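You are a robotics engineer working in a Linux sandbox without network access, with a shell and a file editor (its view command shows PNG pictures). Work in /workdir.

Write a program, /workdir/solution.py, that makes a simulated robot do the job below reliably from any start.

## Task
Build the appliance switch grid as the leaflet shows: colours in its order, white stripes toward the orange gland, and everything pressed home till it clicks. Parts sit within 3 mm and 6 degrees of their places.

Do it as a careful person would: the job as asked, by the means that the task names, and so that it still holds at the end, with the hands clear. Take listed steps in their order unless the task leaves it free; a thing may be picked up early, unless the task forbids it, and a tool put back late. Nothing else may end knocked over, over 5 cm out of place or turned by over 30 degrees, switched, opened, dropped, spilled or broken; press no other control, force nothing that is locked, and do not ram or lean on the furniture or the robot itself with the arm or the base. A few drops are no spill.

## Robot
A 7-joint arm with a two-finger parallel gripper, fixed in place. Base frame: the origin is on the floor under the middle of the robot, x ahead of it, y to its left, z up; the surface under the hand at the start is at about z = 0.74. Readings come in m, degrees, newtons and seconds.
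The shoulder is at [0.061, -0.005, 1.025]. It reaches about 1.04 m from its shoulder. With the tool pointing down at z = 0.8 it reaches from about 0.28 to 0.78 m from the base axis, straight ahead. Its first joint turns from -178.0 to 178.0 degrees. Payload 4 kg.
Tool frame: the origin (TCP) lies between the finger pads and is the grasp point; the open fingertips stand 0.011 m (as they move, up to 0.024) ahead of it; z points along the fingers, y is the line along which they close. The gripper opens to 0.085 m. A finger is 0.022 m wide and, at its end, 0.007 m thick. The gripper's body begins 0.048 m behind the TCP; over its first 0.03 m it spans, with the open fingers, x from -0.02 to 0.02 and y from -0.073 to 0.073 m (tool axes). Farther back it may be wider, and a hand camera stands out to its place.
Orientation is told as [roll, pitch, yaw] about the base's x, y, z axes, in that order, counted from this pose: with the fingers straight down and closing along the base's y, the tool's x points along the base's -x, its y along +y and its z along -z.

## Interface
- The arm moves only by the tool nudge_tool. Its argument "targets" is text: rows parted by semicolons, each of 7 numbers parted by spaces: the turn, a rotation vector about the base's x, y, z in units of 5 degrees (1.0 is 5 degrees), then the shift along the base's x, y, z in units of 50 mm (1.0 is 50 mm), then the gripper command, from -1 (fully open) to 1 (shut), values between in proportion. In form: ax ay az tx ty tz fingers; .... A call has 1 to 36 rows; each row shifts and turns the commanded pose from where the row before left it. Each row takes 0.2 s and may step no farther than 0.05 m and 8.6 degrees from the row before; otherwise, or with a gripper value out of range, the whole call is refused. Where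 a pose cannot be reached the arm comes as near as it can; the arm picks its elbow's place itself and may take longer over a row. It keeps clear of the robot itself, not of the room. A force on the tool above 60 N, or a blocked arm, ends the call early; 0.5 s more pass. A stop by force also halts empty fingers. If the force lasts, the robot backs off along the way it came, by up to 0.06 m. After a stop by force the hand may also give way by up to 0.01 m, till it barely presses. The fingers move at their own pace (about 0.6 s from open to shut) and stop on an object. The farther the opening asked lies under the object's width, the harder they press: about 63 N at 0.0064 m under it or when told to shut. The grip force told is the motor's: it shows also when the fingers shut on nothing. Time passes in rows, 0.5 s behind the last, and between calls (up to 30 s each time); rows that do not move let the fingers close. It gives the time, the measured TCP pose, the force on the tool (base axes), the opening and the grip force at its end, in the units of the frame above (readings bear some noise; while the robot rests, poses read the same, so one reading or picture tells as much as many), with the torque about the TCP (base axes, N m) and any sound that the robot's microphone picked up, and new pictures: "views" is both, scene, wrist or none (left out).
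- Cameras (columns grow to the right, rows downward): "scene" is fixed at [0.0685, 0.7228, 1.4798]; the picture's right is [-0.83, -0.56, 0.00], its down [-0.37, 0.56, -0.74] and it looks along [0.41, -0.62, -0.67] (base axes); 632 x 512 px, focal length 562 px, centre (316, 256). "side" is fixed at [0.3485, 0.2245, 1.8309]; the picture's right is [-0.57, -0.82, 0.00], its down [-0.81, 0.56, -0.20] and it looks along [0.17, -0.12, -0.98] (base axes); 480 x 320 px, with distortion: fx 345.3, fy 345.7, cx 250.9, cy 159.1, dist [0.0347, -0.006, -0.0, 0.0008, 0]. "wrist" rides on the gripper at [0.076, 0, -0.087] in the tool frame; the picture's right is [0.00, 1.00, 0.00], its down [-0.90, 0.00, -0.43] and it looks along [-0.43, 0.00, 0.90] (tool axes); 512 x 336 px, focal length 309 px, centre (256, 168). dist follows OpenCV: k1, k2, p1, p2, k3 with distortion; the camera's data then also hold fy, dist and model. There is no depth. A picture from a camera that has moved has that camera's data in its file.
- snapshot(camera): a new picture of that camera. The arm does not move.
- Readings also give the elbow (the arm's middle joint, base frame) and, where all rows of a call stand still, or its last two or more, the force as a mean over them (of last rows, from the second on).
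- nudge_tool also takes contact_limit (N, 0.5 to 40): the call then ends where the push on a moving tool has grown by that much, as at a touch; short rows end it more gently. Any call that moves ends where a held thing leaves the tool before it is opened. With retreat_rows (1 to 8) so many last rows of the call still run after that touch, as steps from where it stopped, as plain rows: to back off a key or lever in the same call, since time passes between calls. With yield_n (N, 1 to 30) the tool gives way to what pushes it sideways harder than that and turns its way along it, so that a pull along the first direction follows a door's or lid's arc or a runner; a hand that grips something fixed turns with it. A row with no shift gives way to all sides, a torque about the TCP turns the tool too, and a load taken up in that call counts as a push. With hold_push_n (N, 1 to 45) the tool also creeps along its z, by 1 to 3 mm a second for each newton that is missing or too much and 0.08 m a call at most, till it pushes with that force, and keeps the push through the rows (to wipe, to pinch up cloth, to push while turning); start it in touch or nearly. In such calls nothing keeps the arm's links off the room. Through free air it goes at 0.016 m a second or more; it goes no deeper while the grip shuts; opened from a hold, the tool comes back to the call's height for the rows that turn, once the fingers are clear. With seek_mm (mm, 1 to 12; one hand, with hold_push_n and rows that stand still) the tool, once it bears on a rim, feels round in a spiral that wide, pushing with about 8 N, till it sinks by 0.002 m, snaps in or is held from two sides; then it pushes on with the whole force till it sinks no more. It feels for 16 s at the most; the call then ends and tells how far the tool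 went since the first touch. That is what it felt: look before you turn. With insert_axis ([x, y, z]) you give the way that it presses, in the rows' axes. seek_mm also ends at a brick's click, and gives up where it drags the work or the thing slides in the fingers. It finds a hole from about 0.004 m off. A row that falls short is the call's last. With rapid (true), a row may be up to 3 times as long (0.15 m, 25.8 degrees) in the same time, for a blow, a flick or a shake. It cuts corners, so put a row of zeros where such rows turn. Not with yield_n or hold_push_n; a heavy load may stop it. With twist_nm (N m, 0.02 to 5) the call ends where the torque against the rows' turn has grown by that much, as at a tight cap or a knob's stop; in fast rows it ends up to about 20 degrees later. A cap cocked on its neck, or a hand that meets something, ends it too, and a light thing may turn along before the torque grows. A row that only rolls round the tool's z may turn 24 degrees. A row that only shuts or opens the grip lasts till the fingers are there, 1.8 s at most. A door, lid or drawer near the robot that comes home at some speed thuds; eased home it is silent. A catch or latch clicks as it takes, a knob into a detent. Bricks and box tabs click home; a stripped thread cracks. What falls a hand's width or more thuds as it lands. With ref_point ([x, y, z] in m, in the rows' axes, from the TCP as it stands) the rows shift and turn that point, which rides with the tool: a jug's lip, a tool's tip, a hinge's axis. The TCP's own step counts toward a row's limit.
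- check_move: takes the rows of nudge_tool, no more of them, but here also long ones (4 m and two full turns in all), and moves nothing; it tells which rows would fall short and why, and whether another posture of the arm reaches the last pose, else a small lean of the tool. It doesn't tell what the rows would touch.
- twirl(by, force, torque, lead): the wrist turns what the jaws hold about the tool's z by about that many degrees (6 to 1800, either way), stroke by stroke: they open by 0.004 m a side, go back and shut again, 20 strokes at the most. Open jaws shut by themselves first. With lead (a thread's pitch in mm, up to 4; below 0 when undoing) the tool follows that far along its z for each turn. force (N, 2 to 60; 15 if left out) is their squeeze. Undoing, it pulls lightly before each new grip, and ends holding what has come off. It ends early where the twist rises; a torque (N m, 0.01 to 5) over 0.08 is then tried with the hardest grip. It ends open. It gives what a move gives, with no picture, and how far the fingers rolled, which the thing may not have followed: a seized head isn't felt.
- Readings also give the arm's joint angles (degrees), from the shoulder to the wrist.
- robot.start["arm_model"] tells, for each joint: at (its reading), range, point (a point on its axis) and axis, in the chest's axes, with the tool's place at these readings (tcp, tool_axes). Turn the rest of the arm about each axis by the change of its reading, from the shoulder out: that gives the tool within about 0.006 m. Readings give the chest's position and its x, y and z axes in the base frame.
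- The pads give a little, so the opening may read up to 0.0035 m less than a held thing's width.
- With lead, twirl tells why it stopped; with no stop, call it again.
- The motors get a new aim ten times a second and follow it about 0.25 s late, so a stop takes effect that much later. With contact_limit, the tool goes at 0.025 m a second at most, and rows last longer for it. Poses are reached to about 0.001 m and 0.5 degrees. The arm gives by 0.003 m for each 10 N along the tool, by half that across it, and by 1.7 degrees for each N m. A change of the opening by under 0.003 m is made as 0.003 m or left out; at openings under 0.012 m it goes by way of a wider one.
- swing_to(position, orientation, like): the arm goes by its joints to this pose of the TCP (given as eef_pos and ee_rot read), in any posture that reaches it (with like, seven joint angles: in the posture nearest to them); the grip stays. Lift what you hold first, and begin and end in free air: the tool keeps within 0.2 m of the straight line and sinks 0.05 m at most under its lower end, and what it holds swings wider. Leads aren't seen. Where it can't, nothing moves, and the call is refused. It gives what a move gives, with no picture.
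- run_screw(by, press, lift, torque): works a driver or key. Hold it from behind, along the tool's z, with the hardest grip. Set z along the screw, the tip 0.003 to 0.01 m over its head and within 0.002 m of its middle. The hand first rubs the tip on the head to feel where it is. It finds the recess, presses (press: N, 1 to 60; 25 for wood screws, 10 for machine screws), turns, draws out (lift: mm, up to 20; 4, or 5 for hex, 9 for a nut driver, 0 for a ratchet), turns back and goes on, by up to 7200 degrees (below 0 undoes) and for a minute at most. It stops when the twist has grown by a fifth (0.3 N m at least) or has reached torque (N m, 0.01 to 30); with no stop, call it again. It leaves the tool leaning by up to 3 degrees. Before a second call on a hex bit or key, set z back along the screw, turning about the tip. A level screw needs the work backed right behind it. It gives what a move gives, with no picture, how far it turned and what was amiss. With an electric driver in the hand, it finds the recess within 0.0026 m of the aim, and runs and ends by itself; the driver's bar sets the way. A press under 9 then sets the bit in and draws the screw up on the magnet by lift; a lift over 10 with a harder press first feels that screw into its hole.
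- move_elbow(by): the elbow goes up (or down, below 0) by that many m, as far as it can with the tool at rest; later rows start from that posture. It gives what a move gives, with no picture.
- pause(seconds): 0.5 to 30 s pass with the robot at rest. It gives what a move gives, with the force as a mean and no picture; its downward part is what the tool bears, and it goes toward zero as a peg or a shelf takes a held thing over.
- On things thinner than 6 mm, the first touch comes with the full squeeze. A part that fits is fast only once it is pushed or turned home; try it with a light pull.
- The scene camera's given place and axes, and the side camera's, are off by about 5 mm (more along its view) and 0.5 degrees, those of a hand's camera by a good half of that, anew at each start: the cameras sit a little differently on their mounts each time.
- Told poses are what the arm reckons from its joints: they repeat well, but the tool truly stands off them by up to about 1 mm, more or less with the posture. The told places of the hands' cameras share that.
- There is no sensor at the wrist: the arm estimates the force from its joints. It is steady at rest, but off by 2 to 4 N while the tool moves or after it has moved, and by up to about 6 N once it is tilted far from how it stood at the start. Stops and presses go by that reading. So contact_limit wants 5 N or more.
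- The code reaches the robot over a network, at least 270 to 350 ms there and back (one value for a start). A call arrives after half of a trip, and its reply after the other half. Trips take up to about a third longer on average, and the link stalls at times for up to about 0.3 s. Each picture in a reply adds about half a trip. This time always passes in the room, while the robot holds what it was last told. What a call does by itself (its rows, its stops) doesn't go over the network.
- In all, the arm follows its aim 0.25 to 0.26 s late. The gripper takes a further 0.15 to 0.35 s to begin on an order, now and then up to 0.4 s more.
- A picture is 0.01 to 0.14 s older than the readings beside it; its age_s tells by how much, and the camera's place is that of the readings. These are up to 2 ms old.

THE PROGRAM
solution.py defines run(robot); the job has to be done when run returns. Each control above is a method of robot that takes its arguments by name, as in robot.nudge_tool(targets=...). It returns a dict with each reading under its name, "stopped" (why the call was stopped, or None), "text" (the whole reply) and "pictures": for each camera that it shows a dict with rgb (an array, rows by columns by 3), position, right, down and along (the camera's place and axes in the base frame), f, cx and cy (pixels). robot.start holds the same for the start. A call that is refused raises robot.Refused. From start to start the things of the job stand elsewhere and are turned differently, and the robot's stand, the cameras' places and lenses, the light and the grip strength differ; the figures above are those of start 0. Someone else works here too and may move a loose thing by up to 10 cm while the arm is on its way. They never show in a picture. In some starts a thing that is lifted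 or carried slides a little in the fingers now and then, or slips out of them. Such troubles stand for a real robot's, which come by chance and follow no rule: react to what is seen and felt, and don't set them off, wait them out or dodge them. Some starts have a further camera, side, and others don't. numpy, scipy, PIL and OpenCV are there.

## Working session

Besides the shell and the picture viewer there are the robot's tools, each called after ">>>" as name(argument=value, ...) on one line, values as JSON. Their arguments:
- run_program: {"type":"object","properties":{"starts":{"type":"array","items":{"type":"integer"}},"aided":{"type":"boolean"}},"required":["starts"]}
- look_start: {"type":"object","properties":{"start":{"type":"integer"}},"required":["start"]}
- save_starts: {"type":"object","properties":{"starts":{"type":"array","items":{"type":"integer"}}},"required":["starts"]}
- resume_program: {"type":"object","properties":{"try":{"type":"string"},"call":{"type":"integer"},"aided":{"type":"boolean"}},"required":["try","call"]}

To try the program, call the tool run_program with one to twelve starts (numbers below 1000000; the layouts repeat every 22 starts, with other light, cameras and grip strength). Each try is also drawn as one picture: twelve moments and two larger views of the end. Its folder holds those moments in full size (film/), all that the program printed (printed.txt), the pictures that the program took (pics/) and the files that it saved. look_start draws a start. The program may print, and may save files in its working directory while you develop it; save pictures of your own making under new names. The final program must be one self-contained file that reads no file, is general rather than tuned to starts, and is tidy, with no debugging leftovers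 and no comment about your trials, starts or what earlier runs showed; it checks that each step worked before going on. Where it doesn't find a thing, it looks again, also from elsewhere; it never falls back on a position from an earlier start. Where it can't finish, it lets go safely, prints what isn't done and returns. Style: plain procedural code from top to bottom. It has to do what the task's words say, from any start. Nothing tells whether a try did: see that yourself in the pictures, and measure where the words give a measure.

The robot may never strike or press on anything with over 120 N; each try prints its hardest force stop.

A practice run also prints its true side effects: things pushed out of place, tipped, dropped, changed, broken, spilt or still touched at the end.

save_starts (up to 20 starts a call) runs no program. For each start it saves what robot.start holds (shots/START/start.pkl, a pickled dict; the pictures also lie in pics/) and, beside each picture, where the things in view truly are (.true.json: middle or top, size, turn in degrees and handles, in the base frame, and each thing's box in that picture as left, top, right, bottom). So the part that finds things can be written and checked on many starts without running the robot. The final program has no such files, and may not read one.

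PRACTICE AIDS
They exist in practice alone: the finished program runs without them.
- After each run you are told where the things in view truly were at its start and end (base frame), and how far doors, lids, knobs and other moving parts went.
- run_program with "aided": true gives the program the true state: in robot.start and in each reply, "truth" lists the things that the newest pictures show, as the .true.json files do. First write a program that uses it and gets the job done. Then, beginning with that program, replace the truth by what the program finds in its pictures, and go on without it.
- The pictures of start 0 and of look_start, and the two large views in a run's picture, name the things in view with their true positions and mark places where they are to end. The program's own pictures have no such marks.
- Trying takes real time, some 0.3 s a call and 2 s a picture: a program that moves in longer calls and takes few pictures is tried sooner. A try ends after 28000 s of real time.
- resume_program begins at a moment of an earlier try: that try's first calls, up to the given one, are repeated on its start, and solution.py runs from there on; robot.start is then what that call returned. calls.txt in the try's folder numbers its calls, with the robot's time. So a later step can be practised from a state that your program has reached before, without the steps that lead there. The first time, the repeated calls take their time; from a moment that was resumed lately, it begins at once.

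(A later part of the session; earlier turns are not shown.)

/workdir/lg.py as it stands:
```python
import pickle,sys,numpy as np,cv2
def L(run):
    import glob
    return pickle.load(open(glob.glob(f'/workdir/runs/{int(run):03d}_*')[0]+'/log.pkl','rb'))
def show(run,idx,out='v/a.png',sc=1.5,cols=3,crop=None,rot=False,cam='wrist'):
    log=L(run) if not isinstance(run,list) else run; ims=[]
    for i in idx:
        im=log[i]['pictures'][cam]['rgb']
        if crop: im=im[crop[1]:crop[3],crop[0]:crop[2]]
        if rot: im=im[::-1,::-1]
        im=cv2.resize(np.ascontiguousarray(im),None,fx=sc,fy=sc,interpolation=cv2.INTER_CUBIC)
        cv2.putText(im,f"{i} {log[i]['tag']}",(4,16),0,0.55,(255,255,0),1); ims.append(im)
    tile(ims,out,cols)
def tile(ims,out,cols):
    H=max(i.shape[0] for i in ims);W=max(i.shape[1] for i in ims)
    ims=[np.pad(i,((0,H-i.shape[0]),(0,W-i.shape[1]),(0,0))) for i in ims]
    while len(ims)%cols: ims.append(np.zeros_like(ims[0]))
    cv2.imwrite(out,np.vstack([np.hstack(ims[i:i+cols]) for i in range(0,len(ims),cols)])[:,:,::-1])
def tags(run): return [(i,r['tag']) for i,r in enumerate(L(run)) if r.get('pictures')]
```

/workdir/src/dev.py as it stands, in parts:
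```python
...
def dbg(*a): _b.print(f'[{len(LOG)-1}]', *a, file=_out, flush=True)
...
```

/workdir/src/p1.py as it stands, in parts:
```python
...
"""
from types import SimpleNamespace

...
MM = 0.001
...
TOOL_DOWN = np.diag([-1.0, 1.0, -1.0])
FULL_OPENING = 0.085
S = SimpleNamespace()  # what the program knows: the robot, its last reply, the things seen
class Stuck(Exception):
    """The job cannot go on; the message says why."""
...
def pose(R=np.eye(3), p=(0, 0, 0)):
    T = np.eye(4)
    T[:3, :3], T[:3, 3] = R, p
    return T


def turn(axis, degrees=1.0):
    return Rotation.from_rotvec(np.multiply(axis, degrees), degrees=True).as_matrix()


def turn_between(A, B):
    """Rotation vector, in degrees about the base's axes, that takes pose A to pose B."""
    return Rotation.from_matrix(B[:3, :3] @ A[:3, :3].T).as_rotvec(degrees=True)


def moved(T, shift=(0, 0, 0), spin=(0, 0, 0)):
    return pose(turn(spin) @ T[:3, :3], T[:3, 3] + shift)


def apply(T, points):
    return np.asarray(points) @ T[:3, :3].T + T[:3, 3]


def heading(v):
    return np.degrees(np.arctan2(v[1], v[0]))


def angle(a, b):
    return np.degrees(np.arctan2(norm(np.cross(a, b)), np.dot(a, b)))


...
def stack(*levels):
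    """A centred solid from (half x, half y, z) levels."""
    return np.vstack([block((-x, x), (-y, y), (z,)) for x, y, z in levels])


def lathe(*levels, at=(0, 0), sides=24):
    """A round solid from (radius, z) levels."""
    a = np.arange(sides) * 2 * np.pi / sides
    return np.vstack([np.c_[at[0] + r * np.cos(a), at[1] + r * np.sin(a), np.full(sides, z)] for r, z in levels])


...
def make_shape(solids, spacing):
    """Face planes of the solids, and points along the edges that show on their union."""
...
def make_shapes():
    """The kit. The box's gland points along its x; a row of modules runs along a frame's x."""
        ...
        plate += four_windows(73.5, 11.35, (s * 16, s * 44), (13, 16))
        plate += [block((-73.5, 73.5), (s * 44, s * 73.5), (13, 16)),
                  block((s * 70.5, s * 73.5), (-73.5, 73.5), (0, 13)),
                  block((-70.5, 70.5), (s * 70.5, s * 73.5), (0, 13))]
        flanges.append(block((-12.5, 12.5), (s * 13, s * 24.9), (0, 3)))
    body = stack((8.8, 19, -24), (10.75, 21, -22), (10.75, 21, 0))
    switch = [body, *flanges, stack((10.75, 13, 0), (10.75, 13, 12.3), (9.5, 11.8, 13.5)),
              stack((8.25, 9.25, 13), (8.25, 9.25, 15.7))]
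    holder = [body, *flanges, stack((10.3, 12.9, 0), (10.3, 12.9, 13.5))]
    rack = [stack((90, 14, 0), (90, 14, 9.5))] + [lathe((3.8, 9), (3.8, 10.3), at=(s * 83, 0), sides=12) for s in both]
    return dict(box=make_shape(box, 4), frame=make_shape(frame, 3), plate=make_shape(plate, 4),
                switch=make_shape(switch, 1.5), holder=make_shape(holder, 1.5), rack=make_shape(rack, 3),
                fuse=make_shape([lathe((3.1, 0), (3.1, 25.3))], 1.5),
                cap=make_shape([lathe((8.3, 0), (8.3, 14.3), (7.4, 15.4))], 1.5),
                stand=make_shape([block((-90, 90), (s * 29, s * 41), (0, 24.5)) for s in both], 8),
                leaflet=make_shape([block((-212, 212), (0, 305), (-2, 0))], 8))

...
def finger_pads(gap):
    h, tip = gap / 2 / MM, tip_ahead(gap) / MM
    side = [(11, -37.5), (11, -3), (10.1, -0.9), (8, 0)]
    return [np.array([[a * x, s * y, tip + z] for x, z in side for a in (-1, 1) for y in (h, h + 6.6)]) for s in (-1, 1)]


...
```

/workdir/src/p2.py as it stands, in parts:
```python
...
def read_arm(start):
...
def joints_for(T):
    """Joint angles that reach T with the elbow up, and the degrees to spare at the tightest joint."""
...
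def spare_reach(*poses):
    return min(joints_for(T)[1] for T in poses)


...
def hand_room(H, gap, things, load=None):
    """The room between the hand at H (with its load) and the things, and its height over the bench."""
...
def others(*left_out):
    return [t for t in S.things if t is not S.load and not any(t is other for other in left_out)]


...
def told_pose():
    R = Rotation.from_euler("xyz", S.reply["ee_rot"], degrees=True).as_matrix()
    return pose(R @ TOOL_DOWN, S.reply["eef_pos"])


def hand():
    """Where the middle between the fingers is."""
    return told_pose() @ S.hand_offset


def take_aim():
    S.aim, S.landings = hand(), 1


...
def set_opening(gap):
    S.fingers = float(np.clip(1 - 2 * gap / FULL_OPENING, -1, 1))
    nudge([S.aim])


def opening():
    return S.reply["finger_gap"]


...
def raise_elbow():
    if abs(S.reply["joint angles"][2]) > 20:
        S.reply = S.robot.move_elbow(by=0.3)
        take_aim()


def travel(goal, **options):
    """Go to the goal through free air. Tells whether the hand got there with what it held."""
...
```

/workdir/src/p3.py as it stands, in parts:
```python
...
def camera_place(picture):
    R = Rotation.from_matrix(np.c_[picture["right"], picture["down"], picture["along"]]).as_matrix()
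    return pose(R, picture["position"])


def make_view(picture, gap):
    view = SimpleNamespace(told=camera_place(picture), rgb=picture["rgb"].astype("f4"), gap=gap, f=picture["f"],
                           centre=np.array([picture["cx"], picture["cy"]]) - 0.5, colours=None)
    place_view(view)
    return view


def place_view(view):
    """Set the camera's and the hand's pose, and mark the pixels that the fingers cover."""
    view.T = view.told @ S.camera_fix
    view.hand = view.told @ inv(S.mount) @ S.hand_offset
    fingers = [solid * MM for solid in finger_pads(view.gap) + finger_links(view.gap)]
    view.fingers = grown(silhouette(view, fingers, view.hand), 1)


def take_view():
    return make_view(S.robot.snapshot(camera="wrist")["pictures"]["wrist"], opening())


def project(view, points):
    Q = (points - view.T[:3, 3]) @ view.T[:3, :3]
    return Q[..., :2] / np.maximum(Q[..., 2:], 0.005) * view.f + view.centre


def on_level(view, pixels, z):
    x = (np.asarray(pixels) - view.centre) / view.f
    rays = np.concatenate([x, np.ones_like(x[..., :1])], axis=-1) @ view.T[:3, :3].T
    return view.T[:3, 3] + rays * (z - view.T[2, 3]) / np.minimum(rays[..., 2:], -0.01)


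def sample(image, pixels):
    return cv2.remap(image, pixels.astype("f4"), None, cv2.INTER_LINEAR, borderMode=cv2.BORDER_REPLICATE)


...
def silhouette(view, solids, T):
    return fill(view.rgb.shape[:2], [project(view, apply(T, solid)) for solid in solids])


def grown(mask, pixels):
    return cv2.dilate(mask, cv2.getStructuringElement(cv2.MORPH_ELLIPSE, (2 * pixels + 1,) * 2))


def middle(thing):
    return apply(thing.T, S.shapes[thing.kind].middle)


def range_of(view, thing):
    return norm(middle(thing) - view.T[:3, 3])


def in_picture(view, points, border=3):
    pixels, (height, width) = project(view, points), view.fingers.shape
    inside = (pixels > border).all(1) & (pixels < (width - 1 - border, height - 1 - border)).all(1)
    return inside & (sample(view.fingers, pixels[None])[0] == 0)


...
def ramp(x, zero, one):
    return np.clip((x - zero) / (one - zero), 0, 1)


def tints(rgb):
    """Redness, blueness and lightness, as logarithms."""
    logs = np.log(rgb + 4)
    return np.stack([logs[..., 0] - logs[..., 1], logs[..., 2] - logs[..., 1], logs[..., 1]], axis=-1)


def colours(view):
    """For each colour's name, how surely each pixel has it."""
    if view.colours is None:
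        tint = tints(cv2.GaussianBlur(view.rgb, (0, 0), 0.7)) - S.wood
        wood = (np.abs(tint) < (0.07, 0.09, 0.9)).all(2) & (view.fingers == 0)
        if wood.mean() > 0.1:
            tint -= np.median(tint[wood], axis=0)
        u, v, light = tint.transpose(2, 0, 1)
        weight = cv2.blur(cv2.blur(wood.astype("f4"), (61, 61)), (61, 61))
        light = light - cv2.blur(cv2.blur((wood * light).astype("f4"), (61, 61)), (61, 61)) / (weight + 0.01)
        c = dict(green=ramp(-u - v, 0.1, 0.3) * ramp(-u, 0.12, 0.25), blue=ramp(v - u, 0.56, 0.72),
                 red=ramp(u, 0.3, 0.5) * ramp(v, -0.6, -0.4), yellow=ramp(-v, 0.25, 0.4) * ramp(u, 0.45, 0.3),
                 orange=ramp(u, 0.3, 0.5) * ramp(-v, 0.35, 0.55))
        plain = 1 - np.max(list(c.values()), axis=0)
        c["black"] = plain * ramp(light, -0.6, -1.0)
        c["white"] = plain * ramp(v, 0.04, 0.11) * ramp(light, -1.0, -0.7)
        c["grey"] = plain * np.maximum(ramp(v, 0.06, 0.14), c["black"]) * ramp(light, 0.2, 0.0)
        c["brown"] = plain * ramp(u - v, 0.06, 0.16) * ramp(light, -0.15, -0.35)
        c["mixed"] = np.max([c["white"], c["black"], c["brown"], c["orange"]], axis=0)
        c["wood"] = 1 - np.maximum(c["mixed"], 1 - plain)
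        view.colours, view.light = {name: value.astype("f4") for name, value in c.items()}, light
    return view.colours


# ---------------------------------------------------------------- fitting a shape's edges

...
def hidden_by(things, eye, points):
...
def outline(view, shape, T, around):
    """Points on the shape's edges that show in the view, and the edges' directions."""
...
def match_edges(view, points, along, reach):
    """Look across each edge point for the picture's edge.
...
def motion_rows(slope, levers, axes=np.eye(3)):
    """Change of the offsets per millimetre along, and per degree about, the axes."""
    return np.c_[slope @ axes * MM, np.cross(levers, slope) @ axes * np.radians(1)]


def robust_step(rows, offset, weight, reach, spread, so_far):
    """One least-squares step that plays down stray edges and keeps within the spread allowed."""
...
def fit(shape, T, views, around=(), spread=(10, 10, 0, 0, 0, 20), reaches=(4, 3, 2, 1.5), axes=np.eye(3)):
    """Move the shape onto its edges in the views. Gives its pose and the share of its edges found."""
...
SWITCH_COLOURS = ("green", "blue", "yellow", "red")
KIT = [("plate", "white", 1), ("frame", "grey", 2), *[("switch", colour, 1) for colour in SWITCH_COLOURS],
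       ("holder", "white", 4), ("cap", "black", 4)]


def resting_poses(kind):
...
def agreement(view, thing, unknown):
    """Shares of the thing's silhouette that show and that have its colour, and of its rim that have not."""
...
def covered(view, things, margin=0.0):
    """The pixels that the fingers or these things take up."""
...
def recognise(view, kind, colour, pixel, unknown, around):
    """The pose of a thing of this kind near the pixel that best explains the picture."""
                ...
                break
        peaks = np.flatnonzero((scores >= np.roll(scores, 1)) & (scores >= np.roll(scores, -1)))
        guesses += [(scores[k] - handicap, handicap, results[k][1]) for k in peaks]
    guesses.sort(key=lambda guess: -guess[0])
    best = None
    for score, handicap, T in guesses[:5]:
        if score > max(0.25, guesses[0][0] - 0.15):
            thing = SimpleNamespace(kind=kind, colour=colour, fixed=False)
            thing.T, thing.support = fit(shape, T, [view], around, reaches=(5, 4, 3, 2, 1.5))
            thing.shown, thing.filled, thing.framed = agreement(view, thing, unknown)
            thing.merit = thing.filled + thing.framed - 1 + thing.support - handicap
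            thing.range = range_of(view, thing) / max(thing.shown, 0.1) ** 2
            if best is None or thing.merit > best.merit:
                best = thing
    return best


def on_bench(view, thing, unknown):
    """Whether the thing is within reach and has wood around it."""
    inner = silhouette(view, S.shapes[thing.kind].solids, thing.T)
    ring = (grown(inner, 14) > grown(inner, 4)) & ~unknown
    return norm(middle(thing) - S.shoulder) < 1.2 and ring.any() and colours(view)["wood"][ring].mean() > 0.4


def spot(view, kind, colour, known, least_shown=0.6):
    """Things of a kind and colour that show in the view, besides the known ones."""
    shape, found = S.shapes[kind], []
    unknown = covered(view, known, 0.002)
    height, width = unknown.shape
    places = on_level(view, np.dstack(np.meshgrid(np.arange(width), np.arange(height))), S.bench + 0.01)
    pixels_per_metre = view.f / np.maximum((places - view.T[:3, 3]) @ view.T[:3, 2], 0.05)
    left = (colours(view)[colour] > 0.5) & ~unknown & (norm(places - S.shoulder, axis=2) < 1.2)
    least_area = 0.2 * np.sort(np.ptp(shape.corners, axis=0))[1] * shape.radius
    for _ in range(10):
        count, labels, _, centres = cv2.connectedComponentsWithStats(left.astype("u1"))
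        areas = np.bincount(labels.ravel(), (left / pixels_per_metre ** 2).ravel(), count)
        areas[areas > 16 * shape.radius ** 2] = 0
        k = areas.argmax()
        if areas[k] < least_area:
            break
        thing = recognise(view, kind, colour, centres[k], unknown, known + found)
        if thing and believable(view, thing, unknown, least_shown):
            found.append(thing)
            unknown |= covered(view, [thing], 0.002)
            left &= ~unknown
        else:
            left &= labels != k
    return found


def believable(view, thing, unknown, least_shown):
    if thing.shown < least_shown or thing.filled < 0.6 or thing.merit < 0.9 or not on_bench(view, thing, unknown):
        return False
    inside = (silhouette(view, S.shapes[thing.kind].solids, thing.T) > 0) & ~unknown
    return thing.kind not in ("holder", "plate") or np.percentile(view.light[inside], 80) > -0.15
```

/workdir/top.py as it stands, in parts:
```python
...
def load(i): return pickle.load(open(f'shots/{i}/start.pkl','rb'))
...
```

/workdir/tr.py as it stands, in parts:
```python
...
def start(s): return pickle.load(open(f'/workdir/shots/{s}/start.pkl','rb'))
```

```bash
cd /workdir; python3 - <<'EOF'
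s=open('src/p1.py').read()
s=s.replace("""    holder = [body, *flanges, stack((10.3, 12.9, 0), (10.3, 12.9, 13.5))]""",
"""    holder = [body, *flanges, stack((10.3, 12.9, 0), (10.3, 12.9, 13.5)), lathe((3.6, 13.2), (3.6, 13.65), sides=12)]""")
open('src/p1.py','w').write(s)

s=open('src/p3.py').read()
s=s.replace("""    view.fingers = grown(silhouette(view, fingers, view.hand), 1)
""","""    view.fingers = grown(silhouette(view, fingers[:2], view.hand), 1) | grown(silhouette(view, fingers[2:], view.hand), 4)
    view.colours = None
""").replace(""" - 0.5, colours=None)""",""" - 0.5)""")
s=s.replace("""blue=ramp(v - u, 0.56, 0.72),
                 red=ramp(u, 0.3, 0.5) * ramp(v, -0.6, -0.4), yellow=ramp(-v, 0.25, 0.4) * ramp(u, 0.45, 0.3),
""","""
                 blue=ramp(v - u, 0.56, 0.72) * ramp(v, 0.15, 0.3), red=ramp(u, 0.3, 0.5) * ramp(v, -0.6, -0.4),
                 yellow=ramp(-v, 0.25, 0.4) * ramp(u, 0.45, 0.3) * ramp(u, -0.25, -0.1),
""").replace("ramp(-u, 0.12, 0.25), \n","ramp(-u, 0.12, 0.25),\n")
s=s.replace("""        c["black"] = plain * ramp(light, -0.6, -1.0)
""","""        c["black"] = plain * np.maximum(ramp(light, -0.6, -0.9), ramp(v, 0.06, 0.14) * ramp(light, -0.15, -0.35))
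""")
s=s.replace("""        view.colours, view.light = {name: value.astype("f4") for name, value in c.items()}, light
""","""        view.colours, view.light = {name: value.astype("f4") for name, value in c.items()}, light
        places = on_level(view, np.dstack(np.meshgrid(*map(np.arange, light.shape[::-1]))), S.bench + 0.01)
        depth = (places - view.T[:3, 3]) @ view.T[:3, 2]
        view.pixel_area = (depth / view.f) ** 2 * (norm(places - S.shoulder, axis=2) < 1.2)
""")
a=s.index("def spot(view"); 
s=s[:a]+'''def believable(view, thing, unknown):
    shown = 0.15 if thing.kind == "leaflet" else 0.6
    if thing.shown < shown or thing.filled < 0.6 or thing.merit < 1.05 or not on_bench(view, thing, unknown):
        return False
    light = view.light[(silhouette(view, S.shapes[thing.kind].solids, thing.T) > 0) & ~unknown]
    if thing.kind == "cap":
        return np.percentile(light, 15) < -0.85 and thing.framed > 0.65
    return thing.kind not in ("holder", "plate") or np.percentile(light, 80) > -0.15


def spot(view, kind, colour, known):
    """Things of a kind and colour that show in the view, besides the known ones."""
    shape, found = S.shapes[kind], []
    unknown = covered(view, known, 0.002)
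    left = (colours(view)[colour] > 0.5) & ~unknown
    least_area = 0.35 * np.sort(np.ptp(shape.corners, axis=0))[1] * shape.radius
    for _ in range(10):
        count, labels, _, centres = cv2.connectedComponentsWithStats(left.astype("u1"))
        areas = np.bincount(labels.ravel(), (left * view.pixel_area).ravel(), count)
        areas[areas > 16 * shape.radius ** 2] = 0
        k = areas.argmax()
        if areas[k] < least_area:
            break
        thing = recognise(view, kind, colour, centres[k], unknown, known + found)
        if thing and believable(view, thing, unknown):
            found.append(thing)
            unknown |= covered(view, [thing], 0.002)
            left &= ~unknown
        else:
            left &= labels != k
    return found


def twins(kind):
    """The turns after which a kind's shape is the same."""
    turns = [turn(Z, yaw) for yaw in range(0, 360, 15 if kind in ("fuse", "cap") else 180)]
    return [pose(R) for R in turns]


def twin_nearest(kind, T, other):
    return min((T @ twin for twin in twins(kind)), key=lambda twin: norm(turn_between(twin, other)))


def is_known(thing):
    return any(thing is other for other in S.things)


def forget(thing):
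    S.things = [other for other in S.things if other is not thing]


def take_in(view, wanted=None, spared=None):
    """Bring what is known of the loose parts up to date with the view."""
    if S.load is not None:
        S.load.T = view.hand @ S.load.held
    for kind, colour, _ in KIT:
        doubtful = {}
        for thing in others(spared):
            if (thing.kind, thing.colour) == (kind, colour) and not thing.fixed:
                shown, filled, _ = agreement(view, thing, covered(view, [t for t in S.things if t is not thing]))
                closer = range_of(view, thing) < 0.7 * thing.range * shown ** 2
                if shown > 0.5 and (closer or filled < 0.65 or thing is wanted):
                    doubtful[id(thing)] = thing, filled
        for new in spot(view, kind, colour, [t for t in S.things if id(t) not in doubtful]):
            new.view = view
            same = [t for t in others(spared) if (t.kind, t.colour) == (kind, colour) and not t.fixed
                    and norm(middle(t) - middle(new)) < 0.008 + 0.5 * S.shapes[kind].radius]
            if same:
                new.T = twin_nearest(kind, new.T, same[0].T)
                vars(same[0]).update(vars(new))
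                doubtful.pop(id(same[0]), None)
            else:
                S.things.append(new)
        for thing, filled in doubtful.values():
            if filled < 0.45 or thing is wanted:
                forget(thing)
    wood = sample(colours(view)["wood"], project(view, BENCH_GRID + S.bench * Z)) > 0.5
    S.bare |= wood & in_picture(view, (BENCH_GRID + S.bench * Z).reshape(-1, 3)).reshape(wood.shape)
'''
s=s.replace("""       ("holder", "white", 4), ("cap", "black", 4)]
""","""       ("holder", "white", 4), ("cap", "black", 4)]
BENCH_GRID = np.mgrid[0:1.2:0.02, -1:1:0.02, 0:1][..., 0].transpose(1, 2, 0)
""")
s=s.replace("""            thing.T, thing.support = fit(shape, T, [view], around, reaches=(5, 4, 3, 2, 1.5))
""","""            blur = max(4, round(0.06 * shape.radius * view.f / norm(T[:3, 3] - view.T[:3, 3])))
            thing.T, thing.support = fit(shape, T, [view], around, reaches=(blur, blur, blur // 2 + 1, 2, 1.5))
""")
open('src/p3.py','w').write(s)
EOF
cat > src/p4.py <<'EOF'


# ---------------------------------------------------------------- looking around

def camera_pose(target, distance, bearing, slant):
    """The hand's pose from which the camera looks at the target, slanting toward the bearing."""
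    R = turn(Z, bearing + 180) @ turn(Y, slant + angle(S.mount[:3, 2], Z)) @ TOOL_DOWN
    return pose(R, target - R @ (S.mount[:3, 3] + distance * S.mount[:3, 2]))


def can_look_from(H, target, ignored=None):
    room, height = hand_room(H, FULL_OPENING, others())
    eye = apply(H, S.mount[:3, 3])
    return (spare_reach(H) > 4 and room > 0.02 and height > 0.045
            and not hidden_by(others(ignored), eye, target[None])[0])


def viewpoints(target, distance, ignored=None, slants=(-10, 10, -25, 25, 35)):
    outward = heading(target - S.shoulder)
    for farther in (0, 0.06):
        for side in (0, 40, -40, 80, -80):
            for slant in slants:
                H = camera_pose(target, distance + farther, outward + side, slant)
                if can_look_from(H, target, ignored):
                    yield H
                    break


def view_from(H):
    """Take a picture from this pose of the empty hand; None if it cannot get there."""
    if not travel(H):
        return None
    if opening() < FULL_OPENING - 0.003:
        set_opening(FULL_OPENING)
    raise_elbow()
    return take_view()


def view_of(target, distance, ignored=None, skip=0, **options):
    """A picture of the target, from the best place or, with skip, from another one."""
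    places = list(itertools.islice(viewpoints(target, distance, ignored, **options), skip + 2))
    for H in places[skip:] + places[:skip]:
        view = view_from(H)
        if view is not None:
            return view
    raise Stuck("there is no place to look from")


def sweep(height, shift=0):
    """Pictures of the bench, in two arcs around the robot."""
    near = [(0.47, bearing, -5) for bearing in (-30, 5, 40)]
    far = [(0.76, bearing, 12) for bearing in (52, 34, 16, -2, -20, -38)]
    for radius, bearing, slant in near + far:
        target = S.shoulder * (1, 1, 0) + radius * turn(Z, bearing + shift) @ X + S.bench * Z
        H = camera_pose(target, height, bearing + shift, slant)
        view = view_from(H) if hand_room(H, FULL_OPENING, others())[0] > 0.02 else None
        if view is not None:
            yield view


def fixture(kind, colour, T):
    S.things.append(SimpleNamespace(kind=kind, colour=colour, T=T, fixed=True))
    return S.things[-1]


def locate(kind, colour, views):
    """Find a thing that stays where it is; look again from other places if the views lack it."""
    for shift in (9, -9, None):
        found = [thing for view in views for thing in spot(view, kind, colour, S.things)]
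        if found:
            best = max(found, key=lambda thing: thing.merit + 0.3 * thing.shown)
            return fixture(kind, colour, fit(S.shapes[kind], best.T, views, S.things, reaches=(6, 4, 3))[0])
        if shift is not None:
            views = list(sweep(0.5, shift))
    raise Stuck(f"the {kind} is not to be seen")


def turn_to_gland(box, views):
    """Of the box's four likely headings, take the one that puts the gland on the orange."""
    gland = S.shapes["box"].solids[2]
    headings = [box.T @ pose(turn(Z, yaw)) for yaw in range(0, 360, 90)]
    orange = [sum((colours(view)["orange"] * silhouette(view, [gland], T)).sum() for view in views) for T in headings]
    if max(orange) < 30 or sorted(orange)[-2] > 0.5 * max(orange):
        raise Stuck("the box's gland is not to be seen")
    box.T = headings[int(np.argmax(orange))]


def calibrate(box, views):
    """Fit the box, the bench's height and the camera's seat on the hand to views from several sides."""
    shape, so_far = S.shapes["box"], np.zeros(12 + 3 * len(views))
    spread = [5, 5, 0.7, 0, 0, 3] + [3, 3, 3, 0.4, 0.4, 0.4] + [0.3] * 3 * len(views)
    for reach in (10, 8, 6, 4, 3, 2, 1.5, 1.5):
        pivot, found = box.T[:3, 3], []
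        for k, view in enumerate(views):
            points, along = outline(view, shape, box.T, others(box))
            offset, weight, slope = match_edges(view, points, along, reach)
            arm_error = np.zeros((len(points), 3 * len(views)))
            arm_error[:, 3 * k:3 * k + 3] = slope * MM
            camera = -motion_rows(slope, points - view.T[:3, 3], view.T[:3, :3])
            found.append((np.c_[motion_rows(slope, points - pivot), camera, arm_error], offset, weight))
        rows, offset, weight = (np.concatenate(column) for column in zip(*found))
        step = robust_step(rows, offset, weight, reach, spread, so_far)
        so_far[:12] += step[:12]
        box.T = moved(box.T, step[:3] * MM, step[3:6])
        S.camera_fix = S.camera_fix @ pose(turn(step[9:12]), step[6:9] * MM)
        for view in views:
            place_view(view)
    S.bench = box.T[2, 3]
    return np.average(np.abs(offset - rows @ step) < 0.7, weights=weight)


def calibrate_fingers():
    """Find where the middle between the fingers stands off the told pose."""
    set_opening(0.03)
    view = take_view()
    view.fingers[:] = 0
    pads = make_shape(finger_pads(view.gap), 1)
    H, _ = fit(pads, view.hand, [view], spread=(0.15, 1, 0.15, 0, 0, 0), axes=view.hand[:3, :3])
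    change = inv(view.hand) @ H
    S.hand_offset, S.aim = S.hand_offset @ change, S.aim @ change


def study_box(box, far_views):
    target = apply(box.T, 0.035 * Z)
    outward, views = heading(target - S.shoulder), []
    for side, slant, distance in ((0, -5, 0.33), (0, 25, 0.24), (0, -35, 0.24), (70, -25, 0.22), (70, 15, 0.26),
                                  (130, -25, 0.26), (-70, -25, 0.22), (-70, 15, 0.26), (-130, -25, 0.26)):
        H = camera_pose(target, distance, outward + side, slant)
        view = view_from(H) if can_look_from(H, target, box) else None
        if view is not None:
            views.append(view)
    turn_to_gland(box, views + far_views)
    if len(views) < 4 or calibrate(box, views) < 0.5:
        raise Stuck("the box could not be measured")
    return views


def colour_order(view, leaflet):
    """The switches' colours in the leaflet's plan view, left to right with the gland on top."""
    grid = np.mgrid[0:0.21:MM, 0.005:0.1:MM, 0:1][..., 0].transpose(1, 2, 0)
    pixels, places = project(view, apply(leaflet.T, grid)), {}
    for colour in SWITCH_COLOURS:
        mask = (sample(colours(view)[colour], pixels) > 0.5).astype("u1")
        mask = cv2.morphologyEx(mask, cv2.MORPH_CLOSE, np.ones((2, 2)))
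        count, _, stats, centres = cv2.connectedComponentsWithStats(cv2.erode(mask, np.ones((2, 2))))
        places[colour] = [centres[k][::-1] for k in range(1, count) if stats[k, cv2.CC_STAT_AREA] > 3]
    warm = sample(np.maximum(colours(view)["orange"], colours(view)["red"]), pixels) > 0.5
    for row in itertools.product(*places.values()):
        row = np.array(row)
        gaps = np.diff(np.sort(row[:, 0]))
        if np.ptp(row[:, 1]) < 3 and 5 < gaps.min() and np.ptp(gaps) < 3:
            off = np.argwhere(warm) - row.mean(0)
            gland = off[(np.abs(off[:, 0]) < gaps.mean()) & (np.abs(off[:, 1]) > gaps.mean()), 1]
            if len(gland) > 5:
                return [SWITCH_COLOURS[k] for k in np.argsort(row[:, 0] * np.sign(np.median(gland)))]
    return None


def read_leaflet(leaflet):
    for skip in range(4):
        view = view_of(apply(leaflet.T, (0.1, 0.05, 0.002)), 0.26, skip=skip, slants=(25, 15, 35, 5))
        take_in(view)
        order = colour_order(view, leaflet)
        if order:
            return order
    raise Stuck("the leaflet's colour order could not be read")


def read_rack(rack):
    """Find the fuses that stand in the rack, and tell their colours by how red they are."""
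    shape = S.shapes["fuse"]
    for skip in range(4):
        view = view_of(apply(rack.T, 0.015 * Z), 0.19, rack, skip, slants=(35, -35, 25, -25))
        rack.T, _ = fit(S.shapes["rack"], rack.T, [view], others(rack))
        take_in(view)
        fuses, redness = [], []
        for x in (-0.0675, -0.0225, 0.0225, 0.0675):
            T, support = fit(shape, rack.T @ pose(p=x * X), [view], others(), (0.3, 0.3, 0, 0, 0, 0), (2, 1.5))
            toward = (view.T[:3, 3] - T[:3, 3]) * (1, 1, 0)
            body = T[:3, 3] + 0.003 * toward / norm(toward) + np.linspace(0.012, 0.017, 6)[:, None] * Z
            if support > 0.4 and in_picture(view, body).all() and not hidden_by(others(), view.T[:3, 3], body).any():
                fuses.append(T)
                redness.append(tints(sample(view.rgb, project(view, body)[None])[0].mean(0))[0] - S.wood[0])
        names = ["black" if red < 0.1 else "brown" if red < 0.62 else "red" for red in redness]
        dbg("fuses", np.round(redness, 2), names)
        if sorted(names) == sorted(FUSE_FOR.values()):
            break
    for T, name in zip(fuses, names):
        fixture("fuse", name, T).racked = True


def survey():
    """Learn where everything is. Gives the box and the switches' colours in the leaflet's order."""
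    views = list(sweep(0.46))
    bench = [tints(view.rgb)[:200].reshape(-1, 3) for view in views]
    S.wood = np.median(np.vstack(bench), axis=0)
    box = locate("box", "mixed", views)
    leaflet = locate("leaflet", "white", views)
    close_views = study_box(box, views)
    box_height = box.T[2, 3] - S.bench
    for view in views:
        place_view(view)
    leaflet.T, _ = fit(S.shapes["leaflet"], leaflet.T, views, others(leaflet))
    rack = locate("rack", "brown", views)
    for view in views + close_views:
        take_in(view)
    for plate in [thing for thing in S.things if thing.kind == "plate" and thing.T[2, 3] > S.bench + 0.01]:
        fixture("stand", "brown", moved(plate.T, (S.bench - plate.T[2, 3]) * Z))
    order = read_leaflet(leaflet)
    calibrate_fingers()
    read_rack(rack)
    return box, order
EOF
cat > src/x1.py <<'EOF'

FUSE_FOR = dict(green="brown", blue="brown", yellow="black", red="red")
def run(robot):
    S.robot, S.reply, S.hand_offset, S.hand_cache, S.things, S.load, S.bench, S.fingers = robot, robot.start, np.eye(4), {}, [], None, 0.74, -1.
    S.camera_fix = np.eye(4); S.bare = np.zeros(BENCH_GRID.shape[:2], bool)
    S.shapes = make_shapes(); read_arm(robot.start); take_aim()
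    S.mount = inv(told_pose()) @ camera_place(robot.start['pictures']['wrist'])
    box, order = survey()
    dbg(order, S.camera_fix[:3,3]*1000, turn_between(np.eye(4), S.camera_fix), S.hand_offset[:3,3]*1000)
    for t in S.things: dbg(t.kind, t.colour, middle(t), round(heading(t.T[:3,1])-90), round(angle(t.T[:3,2],Z)), round(getattr(t,'merit',0),2), round(getattr(t,'range',0),2))
EOF
python3 - <<'EOF'
s=open('/workdir/src/p1.py').read()
s=s.replace("from types import","import itertools\nfrom types import"); open('/workdir/src/p1.py','w').write(s)
s=open('/workdir/src/p2.py').read()
s=s.replace('''    if abs(S.reply["joint angles"][2]) > 20:
        S.reply = S.robot.move_elbow(by=0.3)
        take_aim()
''','''    """The elbow drifts sideways as the hand turns; swing it back up, in free air."""
    room, height = hand_room(hand(), opening(), others(), S.load)
    if abs(S.reply["joint angles"][2]) > 30 and min(room, height) > 0.03:
        q = joints_for(hand())[0]
        try:
            S.reply = S.robot.swing_to(position=list(S.reply["eef_pos"]), orientation=list(S.reply["ee_rot"]),
                                       like=[float(a) for a in np.clip(q, *S.joint_range.T)])
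        except S.robot.Refused:
            return
        take_aim()
''')
open('/workdir/src/p2.py','w').write(s)
s=open('/workdir/src/p4.py').read()
s=s.replace("    box_height = box.T[2, 3] - S.bench\n","")
open('/workdir/src/p4.py','w').write(s)
EOF
cat src/p[1-4].py src/x1.py src/dev.py > solution.py; python3 -c "import solution" ; rm -f out.txt
```

```text
(no output)
```

>>> run_program(starts=[1])

```text
start 1: the program ran to its end; ended at 116 s after 42 calls; force stops 0; side effects: none; picture: runs/014_start1/film.png
truly, at the start (base frame, m): brown fuse middle [0.77, -0.083, 0.753], turned -90.0 degrees; brown fuse middle [0.77, -0.173, 0.753], turned -90.0 degrees; black fuse middle [0.77, -0.038, 0.753], turned -90.0 degrees; red fuse middle [0.77, -0.128, 0.753], turned -90.0 degrees; grid frame middle [0.476, 0.393, 0.745], turned 149.0 degrees; grid frame middle [0.645, 0.317, 0.745], turned -9.0 degrees; washer switch middle [0.556, -0.211, 0.752], turned -175.0 degrees; fridge switch middle [0.408, 0.007, 0.752], turned 99.0 degrees; hood switch middle [0.551, 0.125, 0.752], turned -11.0 degrees; hob switch middle [0.657, -0.308, 0.752], turned 115.0 degrees; fuse holder middle [0.704, 0.008, 0.752], turned -92.0 degrees; fuse holder middle [0.492, 0.03, 0.752], turned -25.0 degrees; fuse holder middle [0.786, 0.042, 0.752], turned 70.0 degrees; fuse holder middle [0.561, -0.06, 0.752], turned -1.0 degrees; fuse cap middle [0.858, 0.473, 0.748], turned -15.0 degrees; fuse cap middle [0.727, 0.389, 0.748], turned -175.0 degrees
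truly, at the end (base frame, m): brown fuse middle [0.77, -0.083, 0.753], turned -90.0 degrees; brown fuse middle [0.77, -0.173, 0.753], turned -90.0 degrees; black fuse middle [0.77, -0.038, 0.753], turned -90.0 degrees; red fuse middle [0.77, -0.128, 0.753], turned -90.0 degrees; grid frame middle [0.476, 0.393, 0.745], turned 149.0 degrees; grid frame middle [0.645, 0.317, 0.745], turned -9.0 degrees; washer switch middle [0.556, -0.211, 0.752], turned -175.0 degrees; fridge switch middle [0.408, 0.007, 0.752], turned 99.0 degrees; hood switch middle [0.551, 0.125, 0.752], turned -11.0 degrees; hob switch middle [0.657, -0.308, 0.752], turned 115.0 degrees; fuse holder middle [0.704, 0.008, 0.752], turned -92.0 degrees; fuse holder middle [0.492, 0.03, 0.752], turned -25.0 degrees; fuse holder middle [0.786, 0.042, 0.752], turned 70.0 degrees; fuse holder middle [0.561, -0.06, 0.752], turned -1.0 degrees; fuse cap middle [0.858, 0.473, 0.748], turned -15.0 degrees; fuse cap middle [0.727, 0.389, 0.748], turned -175.0 degrees
```

```bash
cd /workdir; cat runs/014_start1/out.txt | sed 's/^\[[0-9]*\] //'; cut -c1-190 runs/014_start1/moves.txt | grep -v "camera" | sed 's/ F .* q / q /' | head -30; python3 -c "
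from lg import *
t=tags(14); show(14,[i for i,_ in t][1:],'v/a.png',.62,5)"
```

```text
fuses [0.39 1.33 0.4  0.1 ] ['brown', 'red', 'brown', 'black']
['green', 'blue', 'yellow', 'red'] [1.1506 0.3855 1.2025] [-0.1025 -0.2367  0.0134] [ 0.1697 -1.2367  0.074 ]
box mixed [0.67   0.1486 0.7665] 0 0 0 0
leaflet white [0.951  0.164  0.8726] -79 60 0 0
rack brown [ 0.7699 -0.1063  0.7439] 90 0 0 0
switch green [ 0.5546 -0.2122  0.751 ] -175 85 1.67 0.45
switch red [ 0.6561 -0.3093  0.751 ] -245 85 1.59 0.48
holder white [0.7037 0.0061 0.7509] -92 85 1.46 0.38
holder white [ 0.5609 -0.0618  0.7509] 0 85 1.43 0.49
frame grey [0.6448 0.3161 0.7437] -190 0 1.64 0.54
frame grey [0.4756 0.3918 0.7437] -211 0 1.68 0.46
switch blue [0.4075 0.0066 0.751 ] -261 85 1.52 0.48
holder white [0.491  0.0284 0.7509] -26 85 1.43 0.45
cap black [0.7269 0.3876 0.7464] 9 0 1.45 0.46
cap black [0.551  0.2626 0.7464] 0 0 1.41 0.47
plate white [0.6553 0.5211 0.7715] 90 0 1.68 0.46
cap black [0.8575 0.4721 0.7464] 1 0 1.37 0.59
cap black [0.8483 0.5767 0.747 ] 10 90 1.39 0.58
holder white [0.7862 0.0403 0.7509] 70 85 1.66 0.32
cap black [0.6928 0.4483 0.747 ] -265 90 1.17 0.71
switch yellow [0.5519 0.1233 0.751 ] -11 85 1.63 0.28
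stand brown [0.6553 0.5211 0.751 ] 90 0 0 0
fuse brown [ 0.7696 -0.1737  0.7514] 90 0 0 0
fuse red [ 0.7696 -0.1287  0.7514] 90 0 0 0
fuse brown [ 0.7698 -0.0837  0.7514] 90 0 0 0
fuse black [ 0.7699 -0.0387  0.7514] 90 0 0 0
real time 96 in calls 72 pictures 20
1 travel<view_from<sweep<survey  6.2 [0.4652, -0.2353, 1.09] [0.1, 20.5, 149.9] q [-4, 7, 30, 95, -5, 58, 5] 
3 travel<view_from<sweep<survey  9.9 [0.5277, 0.0392, 1.0904] [-0.1, 20.3, -175.1] q [15, 7, 12, 94, -2, 58, 2] 
5 travel<view_from<sweep<survey  13.9 [0.4203, 0.3001, 1.0903] [0.4, 20.6, -140.1] q [34, 7, -5, 94, 1, 58, -1] 
7 travel<view_from<sweep<survey  16.6 [0.4655, 0.5161, 1.0743] [0.1, 37.7, -128.0] q [47, 23, -6, 83, 4, 35, -3] 
9 travel<view_from<sweep<survey  19.7 [0.6054, 0.3656, 1.0744] [-0.2, 37.6, -146.0] q [32, 23, -1, 83, 0, 35, 0] 
11 travel<view_from<sweep<survey  22.6 [0.6918, 0.1791, 1.0745] [-0.3, 37.6, -164.2] q [17, 23, 2, 83, -2, 35, 2] 
13 travel<view_from<sweep<survey  25.4 [0.7164, -0.0248, 1.0746] [-0.1, 37.3, 178.1] q [2, 23, 7, 83, -6, 36, 5] 
15 travel<view_from<sweep<survey  28.4 [0.6765, -0.2259, 1.0748] [0.0, 37.6, 160.3] q [-12, 23, 11, 83, -10, 36, 8] 
17 travel<view_from<sweep<survey  31.3 [0.5761, -0.4058, 1.0747] [-0.2, 37.5, 142.1] q [-26, 23, 18, 83, -15, 36, 12] 
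19 travel<view_from<study_box<survey  42.1 [0.6594, 0.1444, 0.9959] [0.1, 20.6, -166.3] q [15, 30, 3, 79, -2, 50, 2] 
21 travel<view_from<study_box<survey  45.9 [0.6743, 0.1659, 0.8865] [0.0, 0.5, -96.3] q [10, 53, -12, 53, 9, 74, 63] 
23 travel<view_from<study_box<survey  49.3 [0.6648, 0.079, 0.91] [0.1, 40.5, -96.5] q [-27, 53, -32, 69, -16, 62, 97] 
24 raise_elbow<view_from<study_box<survey {'position': [0.6648, 0.079, 0.91], 'orientation': [0.1, 40.5, -96.5], 'like': [-11.704409834129464, 49.36358917886782, 0.0, 69.85390155291735, -43.
26 travel<view_from<study_box<survey  56.6 [0.6447, 0.1699, 0.9243] [0.1, 0.2, -36.2] q [18, 46, 4, 58, -3, 75, 129] 
28 travel<view_from<study_box<survey  64.3 [0.68, 0.1336, 0.8865] [0.0, 0.5, 123.6] q [29, 56, 46, 55, -37, 80, -49] 
29 raise_elbow<view_from<study_box<survey {'position': [0.68, 0.1336, 0.8865], 'orientation': [0.0, 0.5, 123.6], 'like': [12.407456194836104, 51.95049748002328, 0.0, 54.3307210081276, 0.4861
31 travel<view_from<study_box<survey  70.8 [0.6323, 0.206, 0.911] [0.2, 40.6, 124.1] q [49, 50, 21, 70, 27, 65, -103] 
33 travel<view_from<study_box<survey  75.6 [0.655, 0.1175, 0.923] [-0.2, 0.8, 64.0] q [18, 46, 16, 59, -11, 75, -120] 
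35 travel<view_from<view_of<read_leaflet<survey  97.2 [0.8489, 0.0503, 0.9208] [-0.1, 40.5, -176.3] q [-1, 48, -10, 70, 18, 21, -13] 
37 set_opening<calibrate_fingers<survey  99.7 [0.8487, 0.0504, 0.9209] [-0.2, 40.5, -176.4] q [-1, 48, -10, 70, 18, 21, -13] 
39 travel<view_from<view_of<read_rack<survey  106.0 [0.7101, -0.1458, 0.7999] [0.1, 60.4, -148.4] q [-67, 84, -65, 91, 25, 11, 63] 
40 set_opening<view_from<view_of<read_rack<survey  107.8 [0.71, -0.1457, 0.7998] [0.0, 60.4, -148.4] q [-67, 83, -65, 91, 25, 11, 62] 
41 raise_elbow<view_from<view_of<read_rack<survey {'position': [0.71, -0.1457, 0.7998], 'orientation': [0.0, 60.4, -148.4], 'like': [-34.18417455750045, 60.31765756906539, 0.0, 92.7646099804
```

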